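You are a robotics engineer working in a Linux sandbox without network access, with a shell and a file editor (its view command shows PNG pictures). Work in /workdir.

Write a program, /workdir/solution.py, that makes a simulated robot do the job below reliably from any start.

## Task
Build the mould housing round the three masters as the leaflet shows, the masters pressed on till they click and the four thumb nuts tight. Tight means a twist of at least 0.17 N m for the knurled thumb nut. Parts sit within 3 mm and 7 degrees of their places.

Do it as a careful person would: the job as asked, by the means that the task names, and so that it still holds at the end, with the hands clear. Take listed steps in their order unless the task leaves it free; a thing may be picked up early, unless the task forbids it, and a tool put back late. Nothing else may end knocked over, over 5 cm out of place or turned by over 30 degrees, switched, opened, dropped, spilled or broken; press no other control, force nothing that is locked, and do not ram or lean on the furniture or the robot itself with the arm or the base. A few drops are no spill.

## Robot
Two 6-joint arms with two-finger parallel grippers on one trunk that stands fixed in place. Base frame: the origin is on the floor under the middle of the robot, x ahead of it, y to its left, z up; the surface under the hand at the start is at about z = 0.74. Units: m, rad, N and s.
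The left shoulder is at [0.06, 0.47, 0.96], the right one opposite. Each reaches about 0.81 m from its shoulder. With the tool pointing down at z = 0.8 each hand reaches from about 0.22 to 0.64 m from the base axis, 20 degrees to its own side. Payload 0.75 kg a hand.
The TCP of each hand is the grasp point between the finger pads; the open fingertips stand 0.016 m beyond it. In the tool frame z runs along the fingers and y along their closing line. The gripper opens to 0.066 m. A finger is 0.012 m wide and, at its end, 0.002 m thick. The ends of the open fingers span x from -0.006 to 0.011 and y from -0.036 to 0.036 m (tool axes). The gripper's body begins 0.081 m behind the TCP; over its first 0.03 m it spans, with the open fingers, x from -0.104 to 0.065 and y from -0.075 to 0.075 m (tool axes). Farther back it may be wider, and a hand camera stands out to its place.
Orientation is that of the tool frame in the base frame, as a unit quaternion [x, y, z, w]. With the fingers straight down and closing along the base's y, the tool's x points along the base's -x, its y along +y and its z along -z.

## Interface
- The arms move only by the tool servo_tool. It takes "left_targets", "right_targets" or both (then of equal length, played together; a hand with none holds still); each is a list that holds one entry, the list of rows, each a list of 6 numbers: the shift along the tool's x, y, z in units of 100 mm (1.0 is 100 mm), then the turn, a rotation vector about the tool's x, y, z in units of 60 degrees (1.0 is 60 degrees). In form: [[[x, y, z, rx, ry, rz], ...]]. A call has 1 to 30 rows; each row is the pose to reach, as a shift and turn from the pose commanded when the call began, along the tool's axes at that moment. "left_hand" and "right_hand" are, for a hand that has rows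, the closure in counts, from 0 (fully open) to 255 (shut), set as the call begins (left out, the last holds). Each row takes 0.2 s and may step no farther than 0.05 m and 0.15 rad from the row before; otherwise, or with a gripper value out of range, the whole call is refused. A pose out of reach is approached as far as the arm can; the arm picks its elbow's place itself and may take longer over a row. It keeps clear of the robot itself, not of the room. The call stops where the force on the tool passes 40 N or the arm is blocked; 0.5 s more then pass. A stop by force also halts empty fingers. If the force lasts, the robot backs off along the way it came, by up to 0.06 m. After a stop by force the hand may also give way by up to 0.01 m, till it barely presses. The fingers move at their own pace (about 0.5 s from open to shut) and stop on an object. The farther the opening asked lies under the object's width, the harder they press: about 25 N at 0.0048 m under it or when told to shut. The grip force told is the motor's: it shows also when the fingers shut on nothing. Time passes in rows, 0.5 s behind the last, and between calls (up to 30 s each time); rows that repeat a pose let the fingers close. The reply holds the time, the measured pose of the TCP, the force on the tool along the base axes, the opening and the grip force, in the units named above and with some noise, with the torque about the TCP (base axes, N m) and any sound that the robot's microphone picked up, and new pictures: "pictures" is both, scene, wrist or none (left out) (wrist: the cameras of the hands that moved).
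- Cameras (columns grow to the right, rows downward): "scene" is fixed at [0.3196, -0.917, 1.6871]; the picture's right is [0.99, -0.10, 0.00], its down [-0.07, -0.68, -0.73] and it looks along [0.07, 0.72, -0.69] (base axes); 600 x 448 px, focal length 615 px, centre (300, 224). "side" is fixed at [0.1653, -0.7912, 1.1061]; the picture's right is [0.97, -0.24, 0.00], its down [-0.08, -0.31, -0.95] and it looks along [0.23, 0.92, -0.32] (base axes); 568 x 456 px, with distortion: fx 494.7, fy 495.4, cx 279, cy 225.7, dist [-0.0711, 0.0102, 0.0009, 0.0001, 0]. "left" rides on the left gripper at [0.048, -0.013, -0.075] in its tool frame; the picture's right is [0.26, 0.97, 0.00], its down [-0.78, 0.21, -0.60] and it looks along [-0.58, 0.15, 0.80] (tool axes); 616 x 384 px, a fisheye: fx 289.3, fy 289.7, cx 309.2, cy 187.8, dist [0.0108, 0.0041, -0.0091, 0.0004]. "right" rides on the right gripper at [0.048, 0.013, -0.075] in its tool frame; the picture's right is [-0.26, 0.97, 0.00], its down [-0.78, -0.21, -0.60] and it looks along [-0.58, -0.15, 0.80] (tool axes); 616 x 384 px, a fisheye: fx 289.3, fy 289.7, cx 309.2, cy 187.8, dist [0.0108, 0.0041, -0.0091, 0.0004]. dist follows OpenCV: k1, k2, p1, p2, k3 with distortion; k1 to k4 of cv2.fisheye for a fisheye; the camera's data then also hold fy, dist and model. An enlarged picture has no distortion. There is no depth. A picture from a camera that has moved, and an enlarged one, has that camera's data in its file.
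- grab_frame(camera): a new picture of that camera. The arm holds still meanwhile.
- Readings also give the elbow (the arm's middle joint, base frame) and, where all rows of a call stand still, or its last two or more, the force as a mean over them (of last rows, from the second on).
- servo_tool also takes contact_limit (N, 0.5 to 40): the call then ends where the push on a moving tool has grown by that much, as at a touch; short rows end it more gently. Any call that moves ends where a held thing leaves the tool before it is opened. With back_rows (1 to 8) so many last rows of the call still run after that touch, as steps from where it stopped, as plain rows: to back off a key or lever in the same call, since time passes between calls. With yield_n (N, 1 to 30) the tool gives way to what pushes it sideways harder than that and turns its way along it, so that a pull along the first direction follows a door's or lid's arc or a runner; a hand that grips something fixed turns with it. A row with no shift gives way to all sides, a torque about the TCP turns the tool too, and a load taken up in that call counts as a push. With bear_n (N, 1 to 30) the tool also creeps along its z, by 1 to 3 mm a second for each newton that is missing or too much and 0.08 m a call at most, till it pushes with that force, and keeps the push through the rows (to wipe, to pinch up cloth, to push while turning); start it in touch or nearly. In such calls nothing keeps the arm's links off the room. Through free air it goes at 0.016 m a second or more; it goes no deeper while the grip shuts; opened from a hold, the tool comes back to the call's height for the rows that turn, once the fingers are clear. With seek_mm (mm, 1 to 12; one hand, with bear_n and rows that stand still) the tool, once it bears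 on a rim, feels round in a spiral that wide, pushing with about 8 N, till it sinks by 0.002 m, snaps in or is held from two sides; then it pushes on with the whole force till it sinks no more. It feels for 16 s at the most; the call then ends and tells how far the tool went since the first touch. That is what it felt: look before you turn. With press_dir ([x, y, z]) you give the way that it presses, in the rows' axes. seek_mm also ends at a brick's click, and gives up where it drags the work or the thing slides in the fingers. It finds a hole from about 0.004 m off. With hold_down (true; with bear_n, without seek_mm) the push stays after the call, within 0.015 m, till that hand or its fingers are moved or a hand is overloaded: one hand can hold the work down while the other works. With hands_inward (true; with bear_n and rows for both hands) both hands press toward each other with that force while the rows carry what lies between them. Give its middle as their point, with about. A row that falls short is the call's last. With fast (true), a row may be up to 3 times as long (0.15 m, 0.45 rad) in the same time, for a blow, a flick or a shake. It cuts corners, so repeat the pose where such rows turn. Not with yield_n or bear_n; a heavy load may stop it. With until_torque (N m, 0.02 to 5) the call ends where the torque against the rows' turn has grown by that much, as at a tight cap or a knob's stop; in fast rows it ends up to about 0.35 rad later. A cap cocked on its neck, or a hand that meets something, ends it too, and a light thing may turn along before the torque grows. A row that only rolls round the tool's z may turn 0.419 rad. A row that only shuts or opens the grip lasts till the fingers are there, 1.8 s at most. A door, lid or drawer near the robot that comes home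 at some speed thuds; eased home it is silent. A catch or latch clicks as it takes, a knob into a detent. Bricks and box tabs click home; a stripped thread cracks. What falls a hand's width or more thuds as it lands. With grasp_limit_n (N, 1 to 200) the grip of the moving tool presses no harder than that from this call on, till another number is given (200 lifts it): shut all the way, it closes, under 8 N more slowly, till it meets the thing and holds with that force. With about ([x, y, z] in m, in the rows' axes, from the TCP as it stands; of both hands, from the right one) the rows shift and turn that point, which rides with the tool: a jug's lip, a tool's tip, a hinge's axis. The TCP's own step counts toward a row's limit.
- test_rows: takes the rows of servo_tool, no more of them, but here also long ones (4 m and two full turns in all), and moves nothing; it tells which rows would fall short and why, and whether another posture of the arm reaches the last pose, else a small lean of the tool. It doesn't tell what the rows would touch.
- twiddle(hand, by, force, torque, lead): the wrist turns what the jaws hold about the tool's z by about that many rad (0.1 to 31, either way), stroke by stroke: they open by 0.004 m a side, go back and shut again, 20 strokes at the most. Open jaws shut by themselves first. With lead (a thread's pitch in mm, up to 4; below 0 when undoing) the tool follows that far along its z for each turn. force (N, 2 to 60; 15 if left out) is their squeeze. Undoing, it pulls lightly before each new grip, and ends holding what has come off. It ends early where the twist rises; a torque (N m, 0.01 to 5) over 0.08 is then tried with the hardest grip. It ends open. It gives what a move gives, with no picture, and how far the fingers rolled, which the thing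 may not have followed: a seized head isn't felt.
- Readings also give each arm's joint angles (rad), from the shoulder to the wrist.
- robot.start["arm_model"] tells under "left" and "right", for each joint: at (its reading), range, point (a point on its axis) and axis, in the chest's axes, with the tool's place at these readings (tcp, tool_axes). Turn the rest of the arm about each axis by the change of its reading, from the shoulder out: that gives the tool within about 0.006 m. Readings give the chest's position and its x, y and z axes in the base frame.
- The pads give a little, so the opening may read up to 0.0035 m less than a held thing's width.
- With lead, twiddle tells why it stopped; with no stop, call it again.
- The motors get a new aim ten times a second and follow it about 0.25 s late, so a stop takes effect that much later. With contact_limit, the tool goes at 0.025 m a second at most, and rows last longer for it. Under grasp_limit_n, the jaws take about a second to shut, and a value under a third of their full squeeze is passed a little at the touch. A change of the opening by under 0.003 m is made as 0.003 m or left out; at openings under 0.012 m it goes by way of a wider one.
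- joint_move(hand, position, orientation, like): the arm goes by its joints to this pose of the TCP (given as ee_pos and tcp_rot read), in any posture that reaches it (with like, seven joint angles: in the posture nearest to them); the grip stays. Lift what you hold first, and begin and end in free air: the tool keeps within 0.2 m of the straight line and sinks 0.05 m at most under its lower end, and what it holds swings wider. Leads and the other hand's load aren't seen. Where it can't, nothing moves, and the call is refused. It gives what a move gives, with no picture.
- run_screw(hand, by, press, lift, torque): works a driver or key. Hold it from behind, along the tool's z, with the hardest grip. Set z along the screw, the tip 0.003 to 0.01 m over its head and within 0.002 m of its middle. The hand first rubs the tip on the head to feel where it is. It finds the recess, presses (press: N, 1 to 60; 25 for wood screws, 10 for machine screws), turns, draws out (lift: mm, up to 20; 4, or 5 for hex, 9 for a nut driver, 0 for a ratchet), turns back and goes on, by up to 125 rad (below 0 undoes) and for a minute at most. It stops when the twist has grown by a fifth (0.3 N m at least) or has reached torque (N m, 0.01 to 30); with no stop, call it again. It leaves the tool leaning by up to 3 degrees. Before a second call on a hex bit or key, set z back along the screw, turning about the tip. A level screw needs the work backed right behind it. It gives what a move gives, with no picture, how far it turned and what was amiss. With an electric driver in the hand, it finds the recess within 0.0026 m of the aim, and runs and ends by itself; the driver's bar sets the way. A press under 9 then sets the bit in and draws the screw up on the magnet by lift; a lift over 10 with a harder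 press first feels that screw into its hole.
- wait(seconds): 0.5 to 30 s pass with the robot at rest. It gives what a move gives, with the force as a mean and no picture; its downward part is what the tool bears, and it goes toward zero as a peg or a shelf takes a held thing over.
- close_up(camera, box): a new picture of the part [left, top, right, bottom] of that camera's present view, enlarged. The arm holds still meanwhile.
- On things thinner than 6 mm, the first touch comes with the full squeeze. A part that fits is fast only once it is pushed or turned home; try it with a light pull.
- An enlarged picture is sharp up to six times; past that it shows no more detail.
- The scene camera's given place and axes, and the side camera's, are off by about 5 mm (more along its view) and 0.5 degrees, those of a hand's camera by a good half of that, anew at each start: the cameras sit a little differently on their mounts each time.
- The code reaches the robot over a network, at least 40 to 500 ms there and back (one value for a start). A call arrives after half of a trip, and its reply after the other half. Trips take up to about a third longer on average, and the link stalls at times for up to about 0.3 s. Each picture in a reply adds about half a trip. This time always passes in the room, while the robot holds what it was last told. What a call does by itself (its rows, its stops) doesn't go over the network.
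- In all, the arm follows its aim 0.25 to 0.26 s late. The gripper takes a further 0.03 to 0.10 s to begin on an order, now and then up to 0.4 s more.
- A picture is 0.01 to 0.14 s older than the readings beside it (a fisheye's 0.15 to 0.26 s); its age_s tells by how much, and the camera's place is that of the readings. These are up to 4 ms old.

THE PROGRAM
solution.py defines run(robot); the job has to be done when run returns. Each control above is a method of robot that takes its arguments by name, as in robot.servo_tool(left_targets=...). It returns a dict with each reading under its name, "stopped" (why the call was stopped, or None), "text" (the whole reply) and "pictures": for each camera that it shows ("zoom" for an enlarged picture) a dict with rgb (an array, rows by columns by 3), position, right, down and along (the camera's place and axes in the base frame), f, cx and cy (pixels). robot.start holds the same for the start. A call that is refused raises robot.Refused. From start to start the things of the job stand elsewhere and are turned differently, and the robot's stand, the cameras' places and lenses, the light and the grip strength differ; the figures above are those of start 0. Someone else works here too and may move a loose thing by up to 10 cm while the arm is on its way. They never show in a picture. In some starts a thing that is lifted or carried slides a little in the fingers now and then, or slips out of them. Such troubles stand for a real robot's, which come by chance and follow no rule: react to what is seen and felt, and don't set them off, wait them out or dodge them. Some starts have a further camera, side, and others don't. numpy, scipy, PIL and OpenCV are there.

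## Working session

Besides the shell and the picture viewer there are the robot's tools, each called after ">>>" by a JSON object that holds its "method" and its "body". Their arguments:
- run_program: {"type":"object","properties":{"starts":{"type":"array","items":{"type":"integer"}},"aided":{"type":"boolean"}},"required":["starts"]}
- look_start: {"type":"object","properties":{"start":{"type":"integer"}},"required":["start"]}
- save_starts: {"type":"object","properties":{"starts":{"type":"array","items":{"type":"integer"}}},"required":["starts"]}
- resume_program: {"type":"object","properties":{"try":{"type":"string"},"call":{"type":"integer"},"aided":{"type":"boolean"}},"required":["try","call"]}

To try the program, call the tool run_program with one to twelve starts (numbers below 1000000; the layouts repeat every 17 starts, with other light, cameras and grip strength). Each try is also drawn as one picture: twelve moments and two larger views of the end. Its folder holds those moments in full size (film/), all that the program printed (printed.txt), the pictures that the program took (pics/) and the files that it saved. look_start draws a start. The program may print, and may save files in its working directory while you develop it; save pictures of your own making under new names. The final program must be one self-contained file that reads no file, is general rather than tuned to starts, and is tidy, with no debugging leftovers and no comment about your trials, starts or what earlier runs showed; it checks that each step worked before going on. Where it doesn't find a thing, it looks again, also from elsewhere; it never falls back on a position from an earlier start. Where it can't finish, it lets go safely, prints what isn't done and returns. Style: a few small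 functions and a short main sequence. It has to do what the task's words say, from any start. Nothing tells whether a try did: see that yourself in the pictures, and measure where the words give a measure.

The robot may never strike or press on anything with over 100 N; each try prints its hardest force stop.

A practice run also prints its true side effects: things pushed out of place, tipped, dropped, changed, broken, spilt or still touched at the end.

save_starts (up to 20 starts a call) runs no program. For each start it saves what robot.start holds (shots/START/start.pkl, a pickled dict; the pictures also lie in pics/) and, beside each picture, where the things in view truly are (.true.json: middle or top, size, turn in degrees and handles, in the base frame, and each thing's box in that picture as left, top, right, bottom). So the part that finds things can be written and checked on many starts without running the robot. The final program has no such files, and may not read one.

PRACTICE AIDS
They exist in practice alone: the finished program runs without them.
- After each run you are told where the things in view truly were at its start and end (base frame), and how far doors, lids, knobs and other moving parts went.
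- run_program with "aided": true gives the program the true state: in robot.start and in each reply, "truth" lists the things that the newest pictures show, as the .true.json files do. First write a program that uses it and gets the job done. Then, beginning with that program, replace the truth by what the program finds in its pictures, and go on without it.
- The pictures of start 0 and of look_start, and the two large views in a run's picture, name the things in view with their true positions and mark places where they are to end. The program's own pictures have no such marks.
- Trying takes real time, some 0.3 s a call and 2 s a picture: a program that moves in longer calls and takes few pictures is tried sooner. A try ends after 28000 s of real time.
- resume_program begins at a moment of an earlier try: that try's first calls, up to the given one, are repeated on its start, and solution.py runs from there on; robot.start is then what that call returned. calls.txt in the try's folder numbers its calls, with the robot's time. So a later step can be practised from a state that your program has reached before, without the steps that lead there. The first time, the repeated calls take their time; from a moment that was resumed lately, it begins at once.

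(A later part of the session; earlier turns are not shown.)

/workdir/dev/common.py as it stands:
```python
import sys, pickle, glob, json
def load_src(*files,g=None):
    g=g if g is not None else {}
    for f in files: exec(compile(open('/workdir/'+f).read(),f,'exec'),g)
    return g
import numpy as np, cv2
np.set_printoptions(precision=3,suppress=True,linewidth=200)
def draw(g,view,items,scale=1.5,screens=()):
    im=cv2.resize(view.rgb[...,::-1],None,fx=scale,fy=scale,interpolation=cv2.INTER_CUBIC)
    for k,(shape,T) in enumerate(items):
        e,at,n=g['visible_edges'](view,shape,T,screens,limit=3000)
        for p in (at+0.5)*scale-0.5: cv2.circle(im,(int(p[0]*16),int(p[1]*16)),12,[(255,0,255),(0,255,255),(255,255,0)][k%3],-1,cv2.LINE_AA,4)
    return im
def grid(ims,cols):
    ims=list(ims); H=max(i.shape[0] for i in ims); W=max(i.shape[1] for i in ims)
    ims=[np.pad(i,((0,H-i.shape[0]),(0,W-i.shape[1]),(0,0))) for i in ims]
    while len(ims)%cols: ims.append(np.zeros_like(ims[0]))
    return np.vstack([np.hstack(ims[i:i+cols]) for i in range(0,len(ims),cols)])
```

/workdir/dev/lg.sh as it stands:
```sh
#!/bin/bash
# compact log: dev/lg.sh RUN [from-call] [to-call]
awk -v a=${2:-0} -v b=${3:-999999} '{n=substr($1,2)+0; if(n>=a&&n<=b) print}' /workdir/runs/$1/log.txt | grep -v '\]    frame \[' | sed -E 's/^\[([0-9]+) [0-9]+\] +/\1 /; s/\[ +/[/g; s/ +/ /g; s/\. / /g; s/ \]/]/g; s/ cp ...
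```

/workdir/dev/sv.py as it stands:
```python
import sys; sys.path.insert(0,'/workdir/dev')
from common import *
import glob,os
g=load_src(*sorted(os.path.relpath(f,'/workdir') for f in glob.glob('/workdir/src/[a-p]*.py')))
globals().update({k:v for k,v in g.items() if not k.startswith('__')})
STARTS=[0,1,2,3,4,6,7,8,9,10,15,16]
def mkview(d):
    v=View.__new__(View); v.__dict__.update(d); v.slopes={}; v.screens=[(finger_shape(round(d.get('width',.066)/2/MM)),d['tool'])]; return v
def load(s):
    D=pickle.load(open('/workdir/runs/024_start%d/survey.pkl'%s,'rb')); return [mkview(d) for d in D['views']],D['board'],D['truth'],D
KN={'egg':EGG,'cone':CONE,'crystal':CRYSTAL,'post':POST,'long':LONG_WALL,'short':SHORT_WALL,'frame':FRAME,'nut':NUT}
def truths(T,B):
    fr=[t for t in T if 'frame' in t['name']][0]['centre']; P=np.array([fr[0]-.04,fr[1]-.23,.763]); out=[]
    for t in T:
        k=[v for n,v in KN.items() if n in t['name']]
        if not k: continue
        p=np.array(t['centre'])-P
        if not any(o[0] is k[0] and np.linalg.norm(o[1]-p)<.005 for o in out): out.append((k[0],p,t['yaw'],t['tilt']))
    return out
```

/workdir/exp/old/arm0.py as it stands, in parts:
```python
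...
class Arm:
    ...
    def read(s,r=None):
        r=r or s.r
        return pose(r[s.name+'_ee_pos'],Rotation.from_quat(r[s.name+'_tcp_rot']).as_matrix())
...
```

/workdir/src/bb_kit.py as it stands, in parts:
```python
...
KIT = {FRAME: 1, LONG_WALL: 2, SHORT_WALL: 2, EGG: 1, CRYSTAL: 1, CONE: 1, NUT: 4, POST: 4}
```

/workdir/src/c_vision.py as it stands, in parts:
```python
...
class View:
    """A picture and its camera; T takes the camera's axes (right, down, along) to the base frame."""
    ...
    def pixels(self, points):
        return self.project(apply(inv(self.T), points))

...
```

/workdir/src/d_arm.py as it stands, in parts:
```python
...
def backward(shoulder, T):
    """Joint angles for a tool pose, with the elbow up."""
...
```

```bash
cd /workdir && dev/lg.sh 025_start8 | head -30; dev/lg.sh 025_start11 | head -5; awk '{n=substr($1,2)+0; if(n>=190&&n<=201) print}' runs/025_start0/steps.txt
```

```text
65 STOCK 12 views; missing []
65 plate [473.8 41.6 763.5 0 0 -0] res 0.60
65 === slot 0 egg
65 plan egg cost 7.3 left angle 75
67 1 egg fit [-103.1 -34.2 -2.1 102.9 144.6] sup 0.60 80 change [3.1 -0.5 -0 0.2 -2.1 0.2]
83 2 egg held fit [-101.5 -36.2 35.1 104 144] sup 0.64 61 change [0.4 0.3 -0.6 -0.4 -0.5 -0]
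83 rest left lean 29 [328.8 196.6 764.3]
85 3 egg held fit [-143.9 155.3 20 105.4 29.8] sup 0.67 62 change [0.7 -0.1 0.3 -0.3 -0.8 -0]
98 4 egg fit [-145.2 155.6 -0.6 104.6 29.4] sup 0.45 80 change [-1.3 -0.4 0.7 -0.5 0.4 0.3]
98 plan egg cost 6.6 left angle 60
100 5 egg fit [-146 154.5 -1.7 103.5 30.8] sup 0.62 83 change [-1.4 0.5 -0.9 1.3 1.1 -0.2]
112 6 egg held fit [-144.5 155.5 34.4 105.5 30.6] sup 0.61 59 change [0.7 0.3 -0.1 -0.1 -2.5 -0]
112 rest left lean 50 [328.8 256.6 770.6]
114 7 egg held fit [-140.3 253.1 63.7 21.1 -148.4] sup 0.70 60 change [-0.1 0 0.3 -0.5 1.1 -0.1]
123 heard: thud, thud
126 8 egg fit [-139.9 260.7 17 0 -150] sup 0.00 15 change [0 0 0 0 0 0.]
126 TROUBLE sight_lying:1497 < put_down:1586 < carry:1841 < seat:1861 the egg is not where it was
210 STOCK 33 views; missing [('egg', 1)]
210 TROUBLE seat:1858 no egg is found
252 STOP servo_tool stopped in row 5 (left hand): the arm was blocked (upper arm on something outside)
252 TROUBLE travel:1033 < overview:1100 < look_round:1389 < search:1368 < take_stock:1404 < persist:1915 the left arm was stopped on its way
320 STOCK 30 views; missing [('egg', 1)]
320 TROUBLE seat:1858 no egg is found
388 STOCK 30 views; missing [('egg', 1)]
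388 TROUBLE seat:1858 no egg is found
388 GAVE UP too many mishaps
70 STOCK 15 views; missing []
70 plate [478.5 31.7 762.6 0 0 -1.1] res 1.14
70 === slot 0 egg
70 plan egg cost inf left angle 0
70 TROUBLE carry:1842 < seat:1861 no way is found to take the egg to its place
[192] r dz -3.0 h 63.3 miss [0.1 4.6] rot [ 1.2 -0.6  0.2] load 6.0 w 24.7
[193] r dz -3.0 h 63.1 miss [0.1 4.6] rot [ 1.2 -0.6  0.2] load 5.1 w 24.7
[194] r dz -3.0 h 63.0 miss [0.1 4.6] rot [ 1.4 -0.6  0.2] load 6.0 w 24.7
[195] r dz -3.0 h 63.0 miss [0.1 4.6] rot [ 1.4 -0.6  0.2] load 5.7 w 24.7
[196] r dz -3.0 h 63.0 miss [0.1 4.5] rot [ 1.4 -0.6  0.2] load 6.2 w 24.7
[197] r dz -3.0 h 63.0 miss [0.1 4.5] rot [ 1.4 -0.6  0.2] load 6.7 w 24.7
[198] r dz 20.0 h 61.5 miss [ 0.1 -2.7] rot [-0.8 -0.1 -0.3] load -5.1 w 24.7
```

```bash
cd /workdir && cat > dev/o.py <<'E'
exec(open('/workdir/dev/sv.py').read())
def obs(run,n):
    o=pickle.load(open('/workdir/runs/%s/o%03d.pkl'%(run,n),'rb')); o['v']=mkview(dict(o['view'],tool=o['tool'],width=o['width'])); o['k']=[k for k in KIT if k.name==o['kind']][0]; return o
E
cat > /tmp/a.py <<'E'
exec(open('/workdir/dev/o.py').read())
for run,n,side in (('025_start0',9,-1),('025_start8',7,1),('025_start3',10,-1),('025_start10',13,-1),('025_start10',3,-1)):
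    o=obs(run,n); sh=np.array([.06,.47*side,.96]); T=o['view']['read']; print(run,backward(sh,T),'tcp',T[:3,3],'z',T[:3,2],'x',T[:3,0],'wrist',T[:3,3]-.2*T[:3,2])
import json
S=pickle.load(open('shots/0/start.pkl','rb')); print([(j['range']) for j in S['arm_model']['left']['joints']] if 'joints' in S['arm_model']['left'] else S['arm_model']['left'].keys())
E
python3 /tmp/a.py; sed -n '188,192p' runs/025_start0/calls.txt | cut -c1-300; ls runs/025_start8/film
```

```text
025_start0 [ 1.3    0.729  1.434 -1.025  0.608 -1.519] tcp [0.314 0.078 0.836] z [ 0.609  0.365 -0.704] x [0.652 0.276 0.706] wrist [0.192 0.005 0.977]
025_start8 [-1.05   0.325  2.266  0.948  0.993  0.969] tcp [0.319 0.292 0.826] z [ 0.525  0.452 -0.721] x [0.719 0.218 0.66 ] wrist [0.214 0.202 0.97 ]
025_start3 [ 1.208  0.809  1.442 -1.027  0.711 -1.316] tcp [0.365 0.02  0.788] z [ 0.656  0.154 -0.739] x [0.739 0.073 0.67 ] wrist [ 0.234 -0.011  0.935]
025_start10 [ 1.123  0.853  1.354 -1.068  0.452 -1.656] tcp [0.4   0.061 0.794] z [ 0.604  0.374 -0.704] x [0.62  0.335 0.71 ] wrist [ 0.279 -0.014  0.935]
025_start10 [ 1.094  0.916  1.268 -1.117  0.626 -1.45 ] tcp [0.439 0.035 0.788] z [ 0.704  0.216 -0.676] x [0.662 0.144 0.735] wrist [ 0.298 -0.008  0.923]
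dict_keys(['at', 'range', 'point', 'axis', 'slides', 'tcp', 'tool_axes'])
188 345.8 s close_up
189 351.3 s servo_tool
190 351.6 s close_up
191 353.6 s servo_tool
192 354.6 s servo_tool
00_0s.png
01_31s.png
02_61s.png
03_94s.png
04_139s.png
05_176s.png
06_207s.png
07_263s.png
08_332s.png
09_414s.png
10_487s.png
11_583s.png
```

View /workdir/runs/025_start8/film.png

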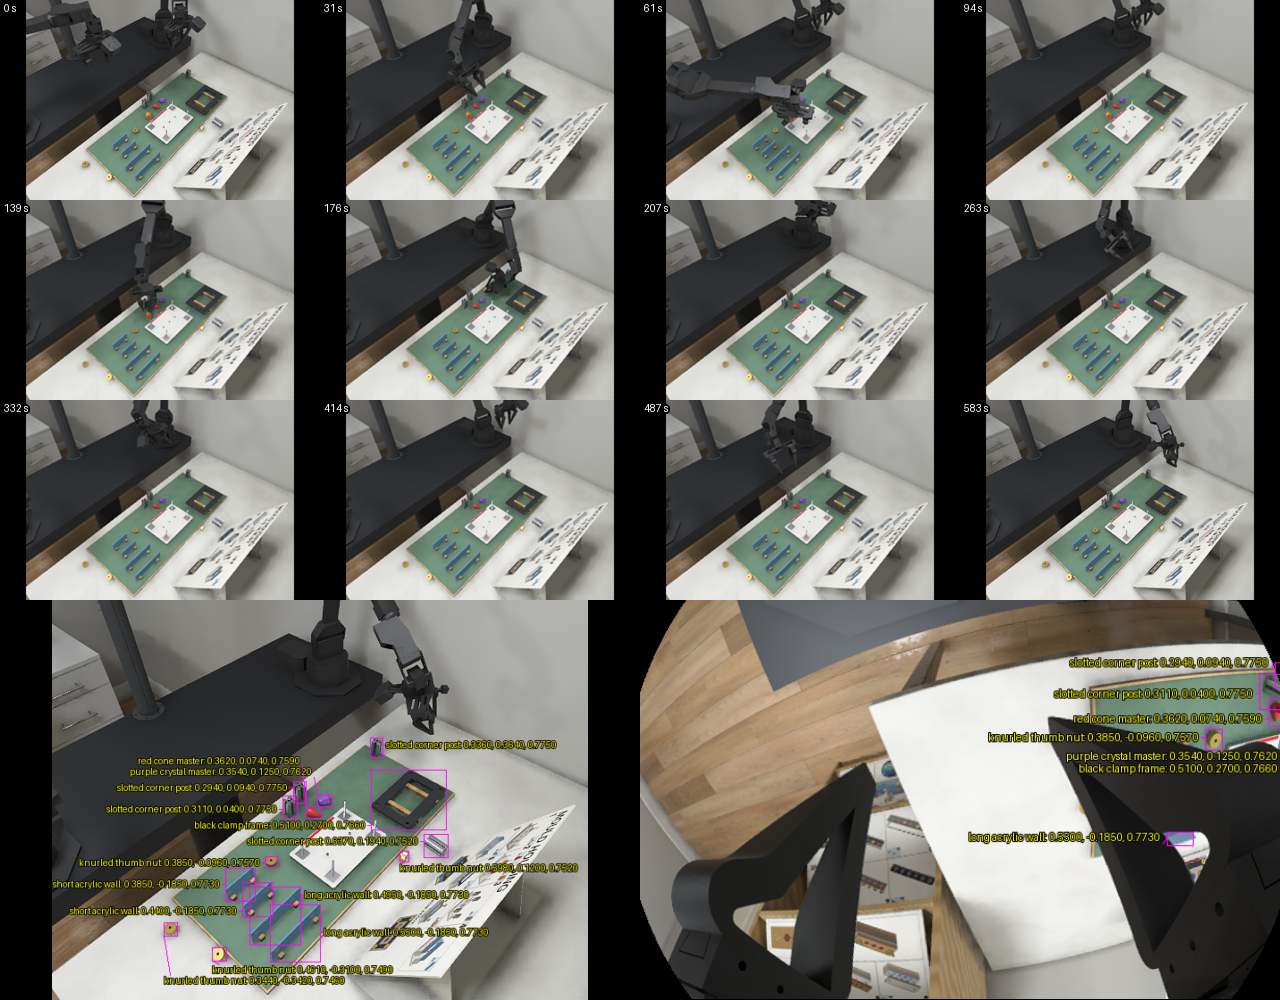

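```bash
cd /workdir && cat > /tmp/a.py <<'E'
exec(open('/workdir/dev/o.py').read())
ims=[]
for s in (8,10,3,13):
    S=pickle.load(open('shots/%d/start.pkl'%s,'rb')); v=View(S['pictures']['scene']); im=cv2.resize(v.rgb[...,::-1],None,fx=1.5,fy=1.5)
    def line(a,b,c):
        p=v.pixels(np.linspace(a,b,30))*1.5; cv2.polylines(im,[np.int32(p)],False,c,1,cv2.LINE_AA)
    line((.16,-.6,.833),(.16,.6,.833),(0,0,255)); line((-.2,.6,.833),(.16,.6,.833),(0,0,255))
    for y in (.6,.7): line((.2,y,.74),(.9,y,.74),(255,0,0))
    line((.2,-.5,.74),(.9,-.5,.74),(255,0,0))
    ims.append(im)
cv2.imwrite('out/t.jpg',grid(ims,2),[1,85])
print(S['arm_model']['left']['range'])
E
python3 /tmp/a.py
```

```text
[[-3.05433, 3.05433], [-1.81514, 1.22173], [0.0, 0.0], [0.03491, 3.10669], [-3.05433, 3.05433], [-1.8326, 2.19911], [-3.05433, 3.05433]]
```

View /workdir/out/t.jpg

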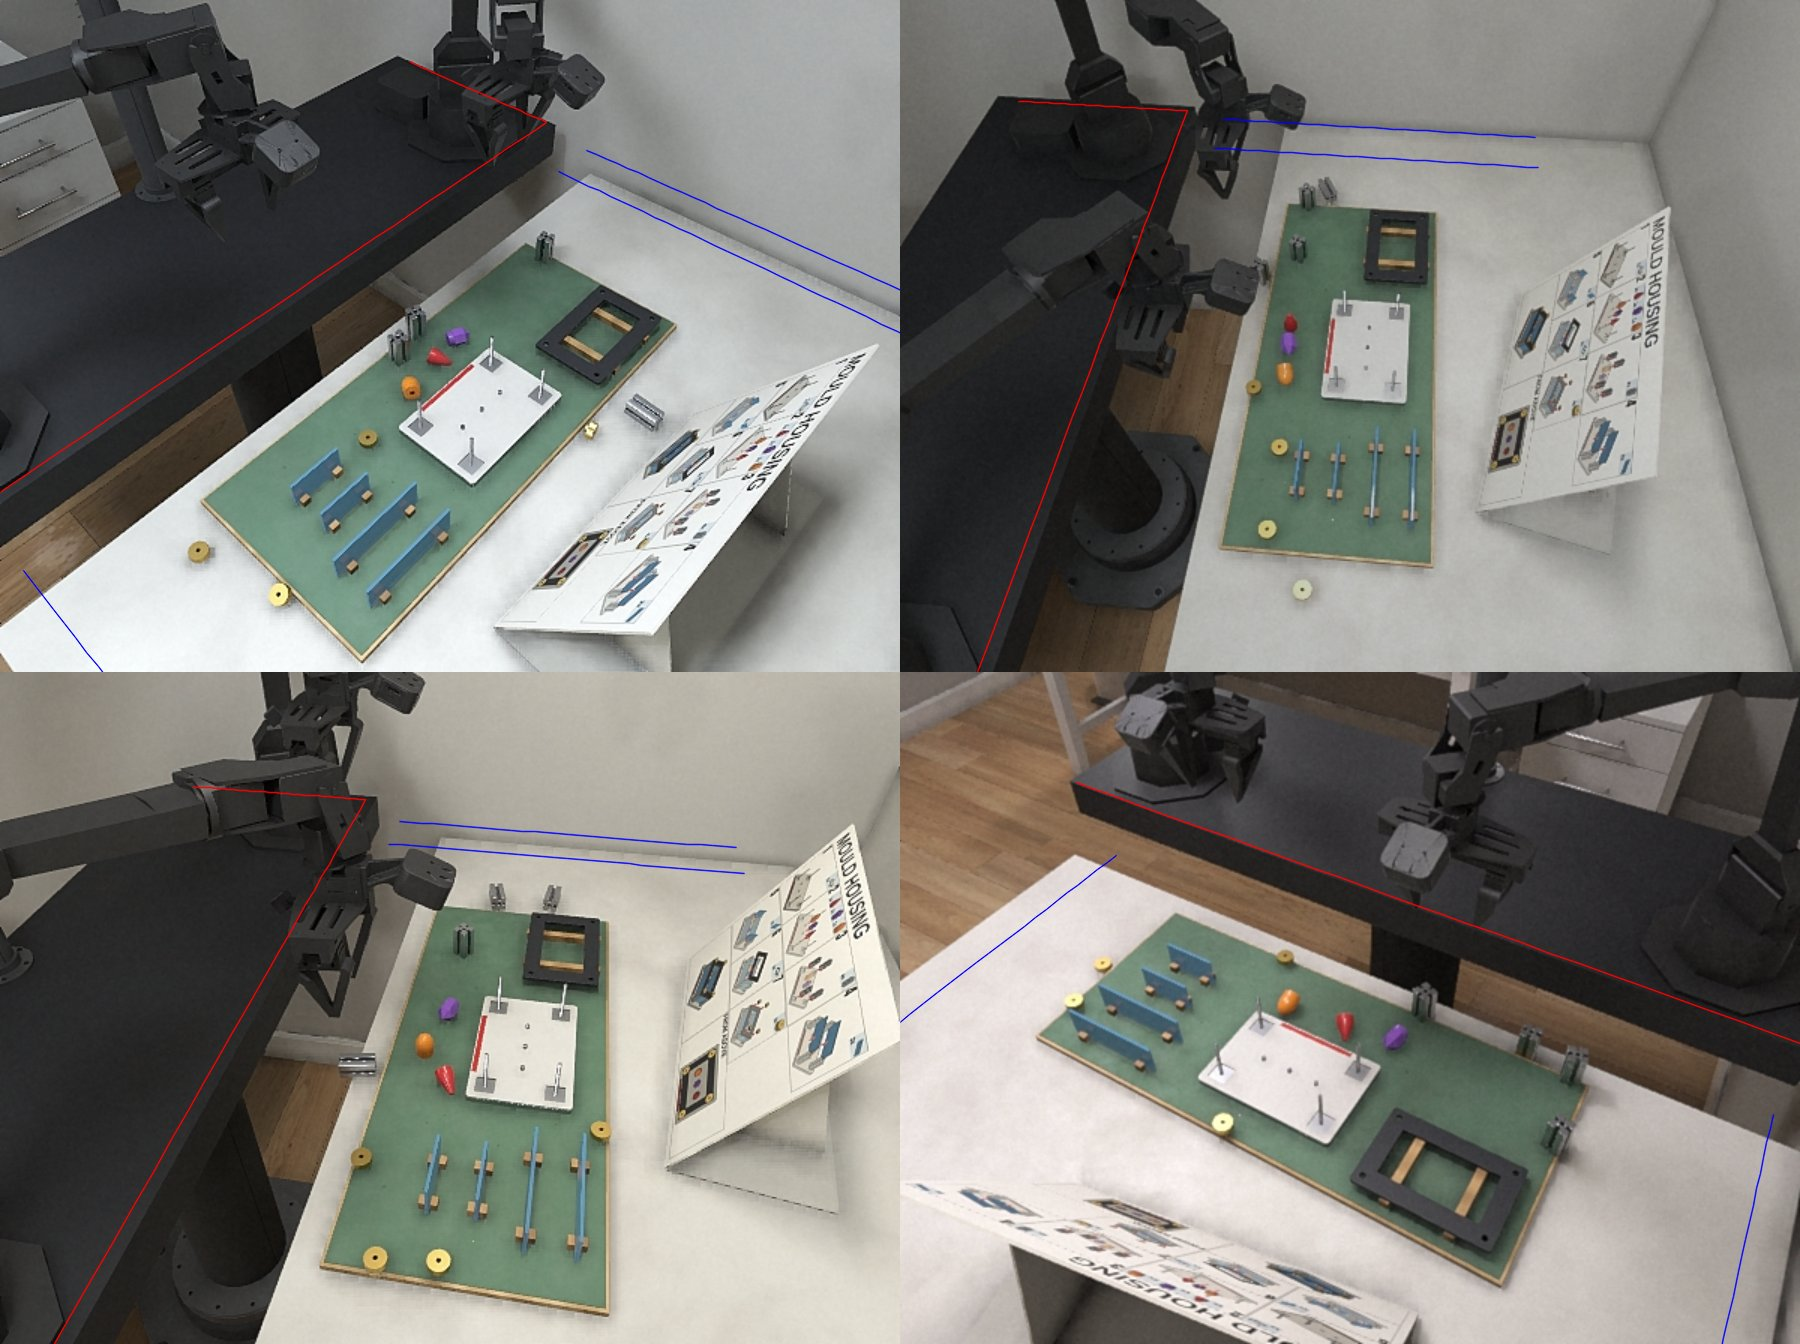

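```bash
cd /workdir; wc -l src/*.py exp/lib.py; cat mk.sh
```

```text
  115 src/a_math.py
  132 src/ba_shapes.py
  138 src/bb_kit.py
  209 src/c_vision.py
  175 src/d_arm.py
   95 src/e_calib.py
   85 src/f_scene.py
  152 src/g_bench.py
  164 src/h_plan.py
  140 src/i_find.py
  258 src/j_hands.py
  132 src/k_nuts.py
  137 src/m_main.py
   93 exp/lib.py
 2025 total
#!/bin/bash
# ./mk.sh ["python statements appended"]
cd /workdir; cat src/[a-p]*.py exp/lib.py > solution.py; echo "$1" >> solution.py; python3 -m py_compile solution.py && echo built
```

```bash
cd /workdir; cat src/a_math.py src/ba_shapes.py src/bb_kit.py
```

```text
import contextlib
import functools
import itertools

import cv2
import numpy as np
from scipy.spatial import ConvexHull
from scipy.spatial.transform import Rotation

MM = 0.001
DEG = np.pi / 180
UP = np.array([0.0, 0.0, 1.0])


class Trouble(Exception):
    """A step did not work out."""


# ---------------------------------------------------------------- rigid motions

def unit(v):
    v = np.asarray(v, float)
    return v / np.maximum(np.linalg.norm(v, axis=-1, keepdims=True), 1e-12)


def pose(p=(0, 0, 0), R=np.eye(3)):
    """The 4 x 4 matrix of a place and a rotation; stacks of either give a stack."""
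    p = np.asarray(p, float)
    T = np.zeros(np.broadcast_shapes(p.shape[:-1], R.shape[:-2]) + (4, 4))
    T[..., :3, :3], T[..., :3, 3], T[..., 3, 3] = R, p, 1
    return T


def shift(x=0.0, y=0.0, z=0.0):
    return pose(np.stack(np.broadcast_arrays(x, y, z), -1))


def turn(vector):
    vector = np.asarray(vector, float)
    return pose(R=Rotation.from_rotvec(vector.reshape(-1, 3)).as_matrix().reshape(vector.shape + (3,)))


def rot_x(a):
    return turn(np.multiply.outer(a, (1, 0, 0)))


def rot_y(a):
    return turn(np.multiply.outer(a, (0, 1, 0)))


def rot_z(a):
    return turn(np.multiply.outer(a, (0, 0, 1)))


def inv(T):
    R = np.swapaxes(T[..., :3, :3], -1, -2)
    return pose(-(R @ T[..., :3, 3:])[..., 0], R)


def apply(T, points):
    points = np.asarray(points, float)
    if points.ndim == 1:
        return T[..., :3, :3] @ points + T[..., :3, 3]
    return points @ np.swapaxes(T[..., :3, :3], -1, -2) + T[..., None, :3, 3]


def about(point, T):
    """The motion T, made about a point instead of the origin."""
    return pose(point) @ T @ pose(-np.asarray(point))


def to_vector(T):
    """Shift and rotation vector of a pose."""
    turns = Rotation.from_matrix(T[..., :3, :3].reshape(-1, 3, 3)).as_rotvec()
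    return np.concatenate([T[..., :3, 3], turns.reshape(T.shape[:-2] + (3,))], -1)


def from_vector(v):
    return pose(v[..., :3], turn(v[..., 3:])[..., :3, :3])


def between(A, B, shares):
    """Poses at these shares of the straight way from A to B."""
    return A @ from_vector(np.multiply.outer(shares, to_vector(inv(A) @ B)))


def gap(A, B):
    """Distance and angle between two poses."""
    v = to_vector(inv(A) @ B)
    return np.linalg.norm(v[..., :3], axis=-1), np.linalg.norm(v[..., 3:], axis=-1)


def swing(a, b):
    """The shortest turn that takes direction a to direction b."""
    return turn(unit(np.cross(a, b)) * np.arctan2(np.linalg.norm(np.cross(a, b)), np.dot(a, b)))


def wrap(a, period=2 * np.pi):
    return (a + period / 2) % period - period / 2


def best_of(options):
    """The option whose first entry is the greatest."""
    return max(options, key=lambda option: option[0])


def doubt(shift_mm, turn_deg):
    """Covariance of a pose from its standard deviations, one for all axes or one for each."""
    return np.diag(np.r_[np.ones(3) * shift_mm * MM, np.ones(3) * turn_deg * DEG] ** 2)


def seen_from(T, spread):
    """A covariance given along the base's axes, along those of a pose."""
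    turned = np.kron(np.eye(2), T[:3, :3].T)
    return turned @ spread @ turned.T


# ---------------------------------------------------------------- shapes

class Solid:
    """A convex body, kept as its bounding planes."""

    def __init__(self, points):
        hull = ConvexHull(points)
        self.planes = np.unique(hull.equations.round(6), axis=0)
        self.corners, self.facets = hull.points[hull.vertices], hull.points[hull.simplices]
        self.middle = self.corners.mean(0)
        self.radius = np.linalg.norm(self.corners - self.middle, axis=1).max()

    def distance(self, points):
        return (points @ self.planes[:, :3].T + self.planes[:, 3]).max(-1)

    def skin(self, step):
        """Points all over the surface, no more than about a step apart."""
        points = []
        for a, b, c in self.facets:
            n = int(max(np.linalg.norm([a - b, b - c, c - a], axis=1)) / step) + 1
            u, v = np.nonzero(np.add.outer(np.arange(n + 1), np.arange(n + 1)) <= n)
            points.append(a + np.outer(u, b - a) / n + np.outer(v, c - a) / n)
        points = np.concatenate([self.corners] + points)
        return points[np.unique(np.floor(points / step), axis=0, return_index=True)[1]]

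    def hides(self, eye, points, grow):
        """Which of the points cannot be seen from the eye because of this body."""
        sight = points - eye
        to_middle = self.middle - eye
        along = np.clip(sight @ to_middle / (sight * sight).sum(1), 0, 1)
        near = np.linalg.norm(along[:, None] * sight - to_middle, axis=1) < self.radius + 2 * abs(grow)
        rate = sight[near] @ self.planes[:, :3].T
        rate[np.abs(rate) < 1e-12] = 1e-12
        meet = (grow - self.planes[:, :3] @ eye - self.planes[:, 3]) / rate
        enter = np.where(rate < 0, meet, 0).max(1)
        near[near] = enter < np.minimum(np.where(rate > 0, meet, 1).min(1), 1)
        return near


EDGE = np.dtype([("at", float, 3), ("along", float, 3), ("face", float, 3), ("other", float, 3),
                 ("kind", int), ("tone", int)])
SMOOTH, CREASE, MARK = range(3)
TONES = ("any", "white", "red", "orange", "purple", "brass", "blue", "black")


def edge_points(starts, ends, faces, others, kind, tone, step):
    """Points strung along straight edges, each with the normals of the two faces that meet there."""
    length = np.linalg.norm(ends - starts, axis=1)
    count = np.where(length > 1e-6, np.maximum(np.round(length / step), 1), 0).astype(int)
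    which = np.repeat(np.arange(len(count)), count)
    share = (np.arange(len(which)) - np.repeat(np.cumsum(count) - count, count) + 0.5) / count[which]
    edges = np.zeros(len(which), EDGE)
    edges["at"] = starts[which] + share[:, None] * (ends - starts)[which]
    edges["along"] = unit(ends - starts)[which]
    edges["face"], edges["other"] = faces[which], others[which]
    if kind is None:
        kind = np.where((edges["face"] * edges["other"]).sum(1) < 0.93, CREASE, SMOOTH)
    edges["kind"], edges["tone"] = kind, TONES.index(tone)
    return edges


def loft(rings, tone="any", step=1.5 * MM, foot=True):
    """Edges of the closed surface through a stack of anticlockwise rings, the lowest first."""
    rings = np.asarray(rings, float)
    ahead = np.roll(rings, -1, 1)
    sides = unit(np.cross(ahead[1:] - rings[:-1], rings[1:] - ahead[:-1]))
    cap = np.broadcast_to([0, 0, 1.0], (1,) + rings.shape[1:])
    faces = np.concatenate([-cap, sides, cap])
    first = 0 if foot else 1
    around = [a[first:].reshape(-1, 3) for a in (rings, ahead, faces[1:], faces[:-1])]
    upward = [a.reshape(-1, 3) for a in (rings[:-1], rings[1:], sides, np.roll(sides, 1, 1))]
    return np.concatenate([edge_points(*lines, None, tone, step) for lines in (around, upward)])


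def mark(ring, facing=1, tone="any", step=1.5 * MM):
    """Edges of a patch or an opening in a level face that looks up (1) or down (-1)."""
    ahead = np.roll(ring, -1, 0)
    normal = np.broadcast_to([0, 0, float(facing)], ring.shape)
    return edge_points(ring, ahead, normal, unit(np.cross(ahead - ring, [0, 0, 1.0])), MARK, tone, step)


def ring(outline, z, at=(0, 0)):
    """A level ring in metres from an outline, a height and a middle in millimetres."""
    outline = np.asarray(outline, float) + at
    return np.c_[outline, np.full(len(outline), z)] * MM


def circle(radius, sides=36):
    angle = np.arange(sides) * 2 * np.pi / sides
    return radius * np.c_[np.cos(angle), np.sin(angle)]


def oblong(x, y, corner=0.0):
    """Outline of a rectangle with these half sizes and this corner radius."""
    signs = np.array([[1, 1], [-1, 1], [-1, -1], [1, -1]])
    if not corner:
        return signs * [x, y]
    arcs = [np.roll(circle(corner, 20), -5 * k, 0)[:6] for k in range(4)]
    return np.concatenate([sign * [x - corner, y - corner] + arc for sign, arc in zip(signs, arcs)])


def prism(outline, low, high, at=(0, 0)):
    return np.array([ring(outline, low, at), ring(outline, high, at)])


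def lathe(profile, sides=36, at=(0, 0)):
    return np.array([ring(circle(radius, sides), z, at) for radius, z in profile])


class Shape:
    """Edges to be matched in pictures, and convex bodies for what hides or hits what."""

    def __init__(self, edges, bodies):
        self.edges = np.concatenate(edges) if edges else np.zeros(0, EDGE)
        self.solids = [Solid(np.reshape(points, (-1, 3))) for points in bodies]
        self.corners = np.concatenate([solid.corners for solid in self.solids])

    def distance(self, points):
        return np.min([solid.distance(points) for solid in self.solids], 0)

    @functools.cache
    def skin(self, step):
        points = np.concatenate([solid.skin(step) for solid in self.solids])
        return points[self.distance(points) > -0.5 * MM]

    def hides(self, eye, points, grow):
        hidden = np.zeros(len(points), bool)
        for solid in self.solids:
            hidden |= solid.hides(eye, points, grow)
        return hidden


# ---------------------------------------------------------------- the kit, in millimetres

STUDS = np.array([[-45, 75], [-45, -75], [45, 75], [45, -75]])
STUD_TOP, POCKET_DEPTH, BOARD_DEPTH, TABLE_DEPTH = 57.3, 3, 12, 23
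PEG_PITCH, PEG_TOP = 40, 6.2
FINGERTIP, PINCH = np.array([3.75, 0, 15.5]) * MM, np.array([3.75, 0, 14.5]) * MM


def plate_shape():
    edges = [mark(ring(oblong(67.5, 97.5, 5), 0), 1, "white", 3 * MM),
             mark(ring(oblong(3.25, 54.75), 0, (-62.5, 0)), 1, "red", 3 * MM)]
    bodies = [prism(oblong(67.5, 97.5), -BOARD_DEPTH, 0)]
    for at in STUDS:
        edges.append(mark(ring(oblong(12.88, 12.88), 0, at), 1, "any", 3 * MM))
        stud = [(2.5, 0), (2.5, STUD_TOP - 6), (2.5, STUD_TOP - 1.5), (1.3, STUD_TOP)]
        edges += [loft(lathe(part, 20, at), step=step * MM, foot=False) for part, step in ((stud[:2], 3), (stud[1:], 0.5))]
        bodies.append(lathe(stud[::2], 8, at))
    for y in (-PEG_PITCH, 0, PEG_PITCH):
        peg = [(3, 0), (3, PEG_TOP - 1), (2, PEG_TOP)]
        edges.append(loft(lathe(peg, 20, (0, y))))
        bodies.append(lathe(peg[:2], 8, (0, y)))
    return Shape(edges, bodies)


def master_shape(tone, *pieces):
    """A master from pieces, each a profile and its number of sides, with the hole in its foot."""
    hole = mark(ring(circle(3.5, 24), pieces[0][0][0][1]), -1)
    return Shape([loft(lathe(profile, sides), tone) for profile, sides in pieces] + [hole],
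                 [lathe(profile, min(sides, 18)) for profile, sides in pieces])


def post_shape():
    side = np.r_[[[11.88, -2.9], [5.95, -2.9], [5.95, 2.9], [11.88, 2.9]], oblong(11.88, 11.88, 1.3)[:6]]
    outline = np.concatenate([side @ np.linalg.matrix_power([[0, 1], [-1, 0]], k) for k in range(4)])
    bores = [mark(ring(circle(3.5, 24), 23.9 * end), end) for end in (1, -1)]
    corners = [prism(oblong(4.49, 4.49), -23.9, 23.9, at) for at in oblong(7.39, 7.39)]
    return Shape([loft(prism(outline, -23.9, 23.9))] + bores, [prism(oblong(5.95, 5.95), -23.9, 23.9)] + corners)


def wall_shape(half_length):
    slab = prism(oblong(2, half_length), -22, 22)
    return Shape([loft(slab, "blue")], [slab])


def frame_shape():
    edges = [loft(prism(oblong(57, 87, 4), -3, 3), "any", 3 * MM)]
    for face in (1, -1):
        edges.append(mark(ring(oblong(33.2, 63.2, 2.5), 3 * face), face, "any", 3 * MM))
        edges += [mark(ring(circle(3.9, 24), 3 * face, at), face) for at in STUDS]
    bars = [prism(oblong(12, 87), -3, 3, (x, 0)) for x in (45, -45)]
    return Shape(edges, bars + [prism(oblong(57, 12), -3, 3, (0, y)) for y in (75, -75)])


def nut_shape():
    disc, collar = lathe([(12.3, -2.5), (12.3, 6.5)]), lathe([(6, -6.5), (6, -2.5)])
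    bores = [mark(ring(circle(2.73, 24), 6.5 * end), end) for end in (1, -1)]
    return Shape([loft(disc, "brass"), loft(collar, "brass")] + bores, [disc[:, ::2], collar[:, ::3]])


def finger_rings(half_opening, side):
    """Cross-sections of a finger in the tool's axes, from its root to its tip."""
    sections = [(-76, -22, 22, 5, 29), (-58, -30, 30, 6, 29), (-25, -15.6, 17, 3.55, 18), (15.5, -1.2, 8.7, -0.35, 1.5)]
    rings = []
    for z, left, right, inner, outer in sections:
        outline = np.array([[right, outer], [left, outer], [left, inner], [right, inner]]) + (0, half_opening)
        rings.append(ring((outline * (1, side))[::side], z))
    return np.array(rings)


def block(x, y, z):
    return np.array(list(itertools.product(x, y, z))) * MM


@functools.cache
def finger_shape(half_opening):
    fingers = [finger_rings(half_opening, side) for side in (1, -1)]
    return Shape([loft(rings[2:], "black", foot=False) for rings in fingers],
                 [rings[k:k + 2] for rings in fingers for k in (2, 1, 0)])


def palm_shape():
    """The fingers' rail, both camera housings and the wrist."""
    rail = np.r_[block((-23, 23), (-77, 77), (-73, -112)), block((-40, 30), (-30, 30), (-85, -112))]
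    cube = np.r_[block((20, 66), (-26, 26), (-86,)), block((52,), (-26, 26), (-98, -73))]
    box = np.r_[block((-122, -40), (-23, 23), (-110, -141)), block((-106,), (-23, 23), (-93,))]
    return Shape([], [rail, cube, box, block((-40, 40), (-40, 40), (-110, -240))])


PLATE, PALM = plate_shape(), palm_shape()


def grasps(width, points, angles, spin=0):
    """Tool poses that pinch a part at these points across its y (turned by spin), leaned by these angles."""
    return [(pose(np.array(point) * MM) @ rot_z(spin * DEG) @ rot_y(np.pi + side * angle * DEG) @ pose(-PINCH), width * MM, angle)
            for point in points for angle in angles for side in ((1, -1) if angle else (1,))]


class Kind:
    """A kind of part: its shape about its middle, the turns that leave it the same, how it lies and how it is held."""

    def __init__(self, name, shape, tone, spins, flips, rests, holds, topple=0, shoulder=None, leans=()):
        self.name, self.shape, self.tone, self.round = name, shape, tone, spins == 24
        self.spins, self.flips, self.stances, self.topple, self.shoulder = spins, flips, rests, topple, shoulder
        self.likes = (rot_z(np.arange(spins) * 2 * np.pi / spins) @ rot_y(np.arange(flips) * np.pi)[:, None]).reshape(-1, 4, 4)
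        self.rests = [self.grounded(rot_y(tilt * DEG) @ rot_z(spin * DEG)) for tilt, spin in rests]
        self.grasps, self.widths, self.angles = map(np.array, zip(*holds))
        self.lies = [rot_z(np.arange(0, 360 // (flips if tilt % 180 else spins), 15) * DEG) @ rot_y(tilt * DEG) @ rot_z(spin * DEG)
                     for tilt, spin in rests + [(lean, 0) for lean in leans]]
        self.half = np.abs(shape.corners).max(0)

    def grounded(self, T):
        return shift(z=-apply(T, self.shape.corners)[:, 2].min()) @ T


def wall_kind(name, half_length, places):
    holds = grasps(4, [(0, y, 12) for y in places], (0, 15, 30, 40, 50), 90)
    return Kind(name, wall_shape(half_length), "blue", 2, 2, [(0, 0), (90, 0)], holds)


ANGLES = (0, 15, 30, 45, 60, 75, 100)
EGG_PROFILE = [(12.2, -17), (12.2, -7), (12.94, -5), (12.94, -1), (12.5, 3), (11.1, 7), (9.84, 10), (7.8, 13),
               (5.6, 15), (3.55, 16.3), (1, 17)]
EGG = Kind("egg", master_shape("orange", (EGG_PROFILE, 36)), "orange", 24, 1, [(0, 0), (105, 0)],
           grasps(25, [(0, 0, -9)], ANGLES), 24, (9.8, 11))
CONE = Kind("cone", master_shape("red", ([(12, -18), (12, -7.7), (3.3, 17), (2.6, 18)], 36)), "red", 24, 1,
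            [(0, 0), (109, 0)], grasps(24, [(0, 0, -11.5)], ANGLES), 26, (7.5, 6))
CRYSTAL = Kind("crystal", master_shape("purple", ([(11.1, -18), (11.1, -10.1)], 36), ([(13, -10.1), (13, 6.9), (0.3, 18)], 6)),
               "purple", 6, 1, [(0, 0), (90, 90)],
               grasps(22.5, [(0, 0, -5)], ANGLES[:4]) + grasps(26, [(0, 0, -3)], ANGLES[3:], 90), 20, (7.1, 12))
POST = Kind("post", post_shape(), "any", 4, 2, [(0, 0), (90, 0)], grasps(24, [(0, 0, 9)], (0, 15, 30, 40, 50, 90)), 10)
LONG_WALL, SHORT_WALL = wall_kind("long wall", 68, (-45, -22, 0, 22, 45)), wall_kind("short wall", 38, (-18, 0, 18))
FRAME = Kind("frame", frame_shape(), "black", 2, 2, [(0, 0)],
             grasps(24, [(0, 75, -0.5)], (0, 15, 30)) + grasps(24, [(45, y, -0.5) for y in (-20, 0, 20)], (0, 15, 30), 90))
NUT = Kind("nut", nut_shape(), "brass", 24, 1, [(0, 0), (90, 0), (180, 0)],
           grasps(24.6, [(0, 0, 1)], (0, 15, 30, 40, 50, 60, 90, 130, 180)), 24, leans=(28, 55))
KIT = {FRAME: 1, LONG_WALL: 2, SHORT_WALL: 2, EGG: 1, CRYSTAL: 1, CONE: 1, NUT: 4, POST: 4}
```

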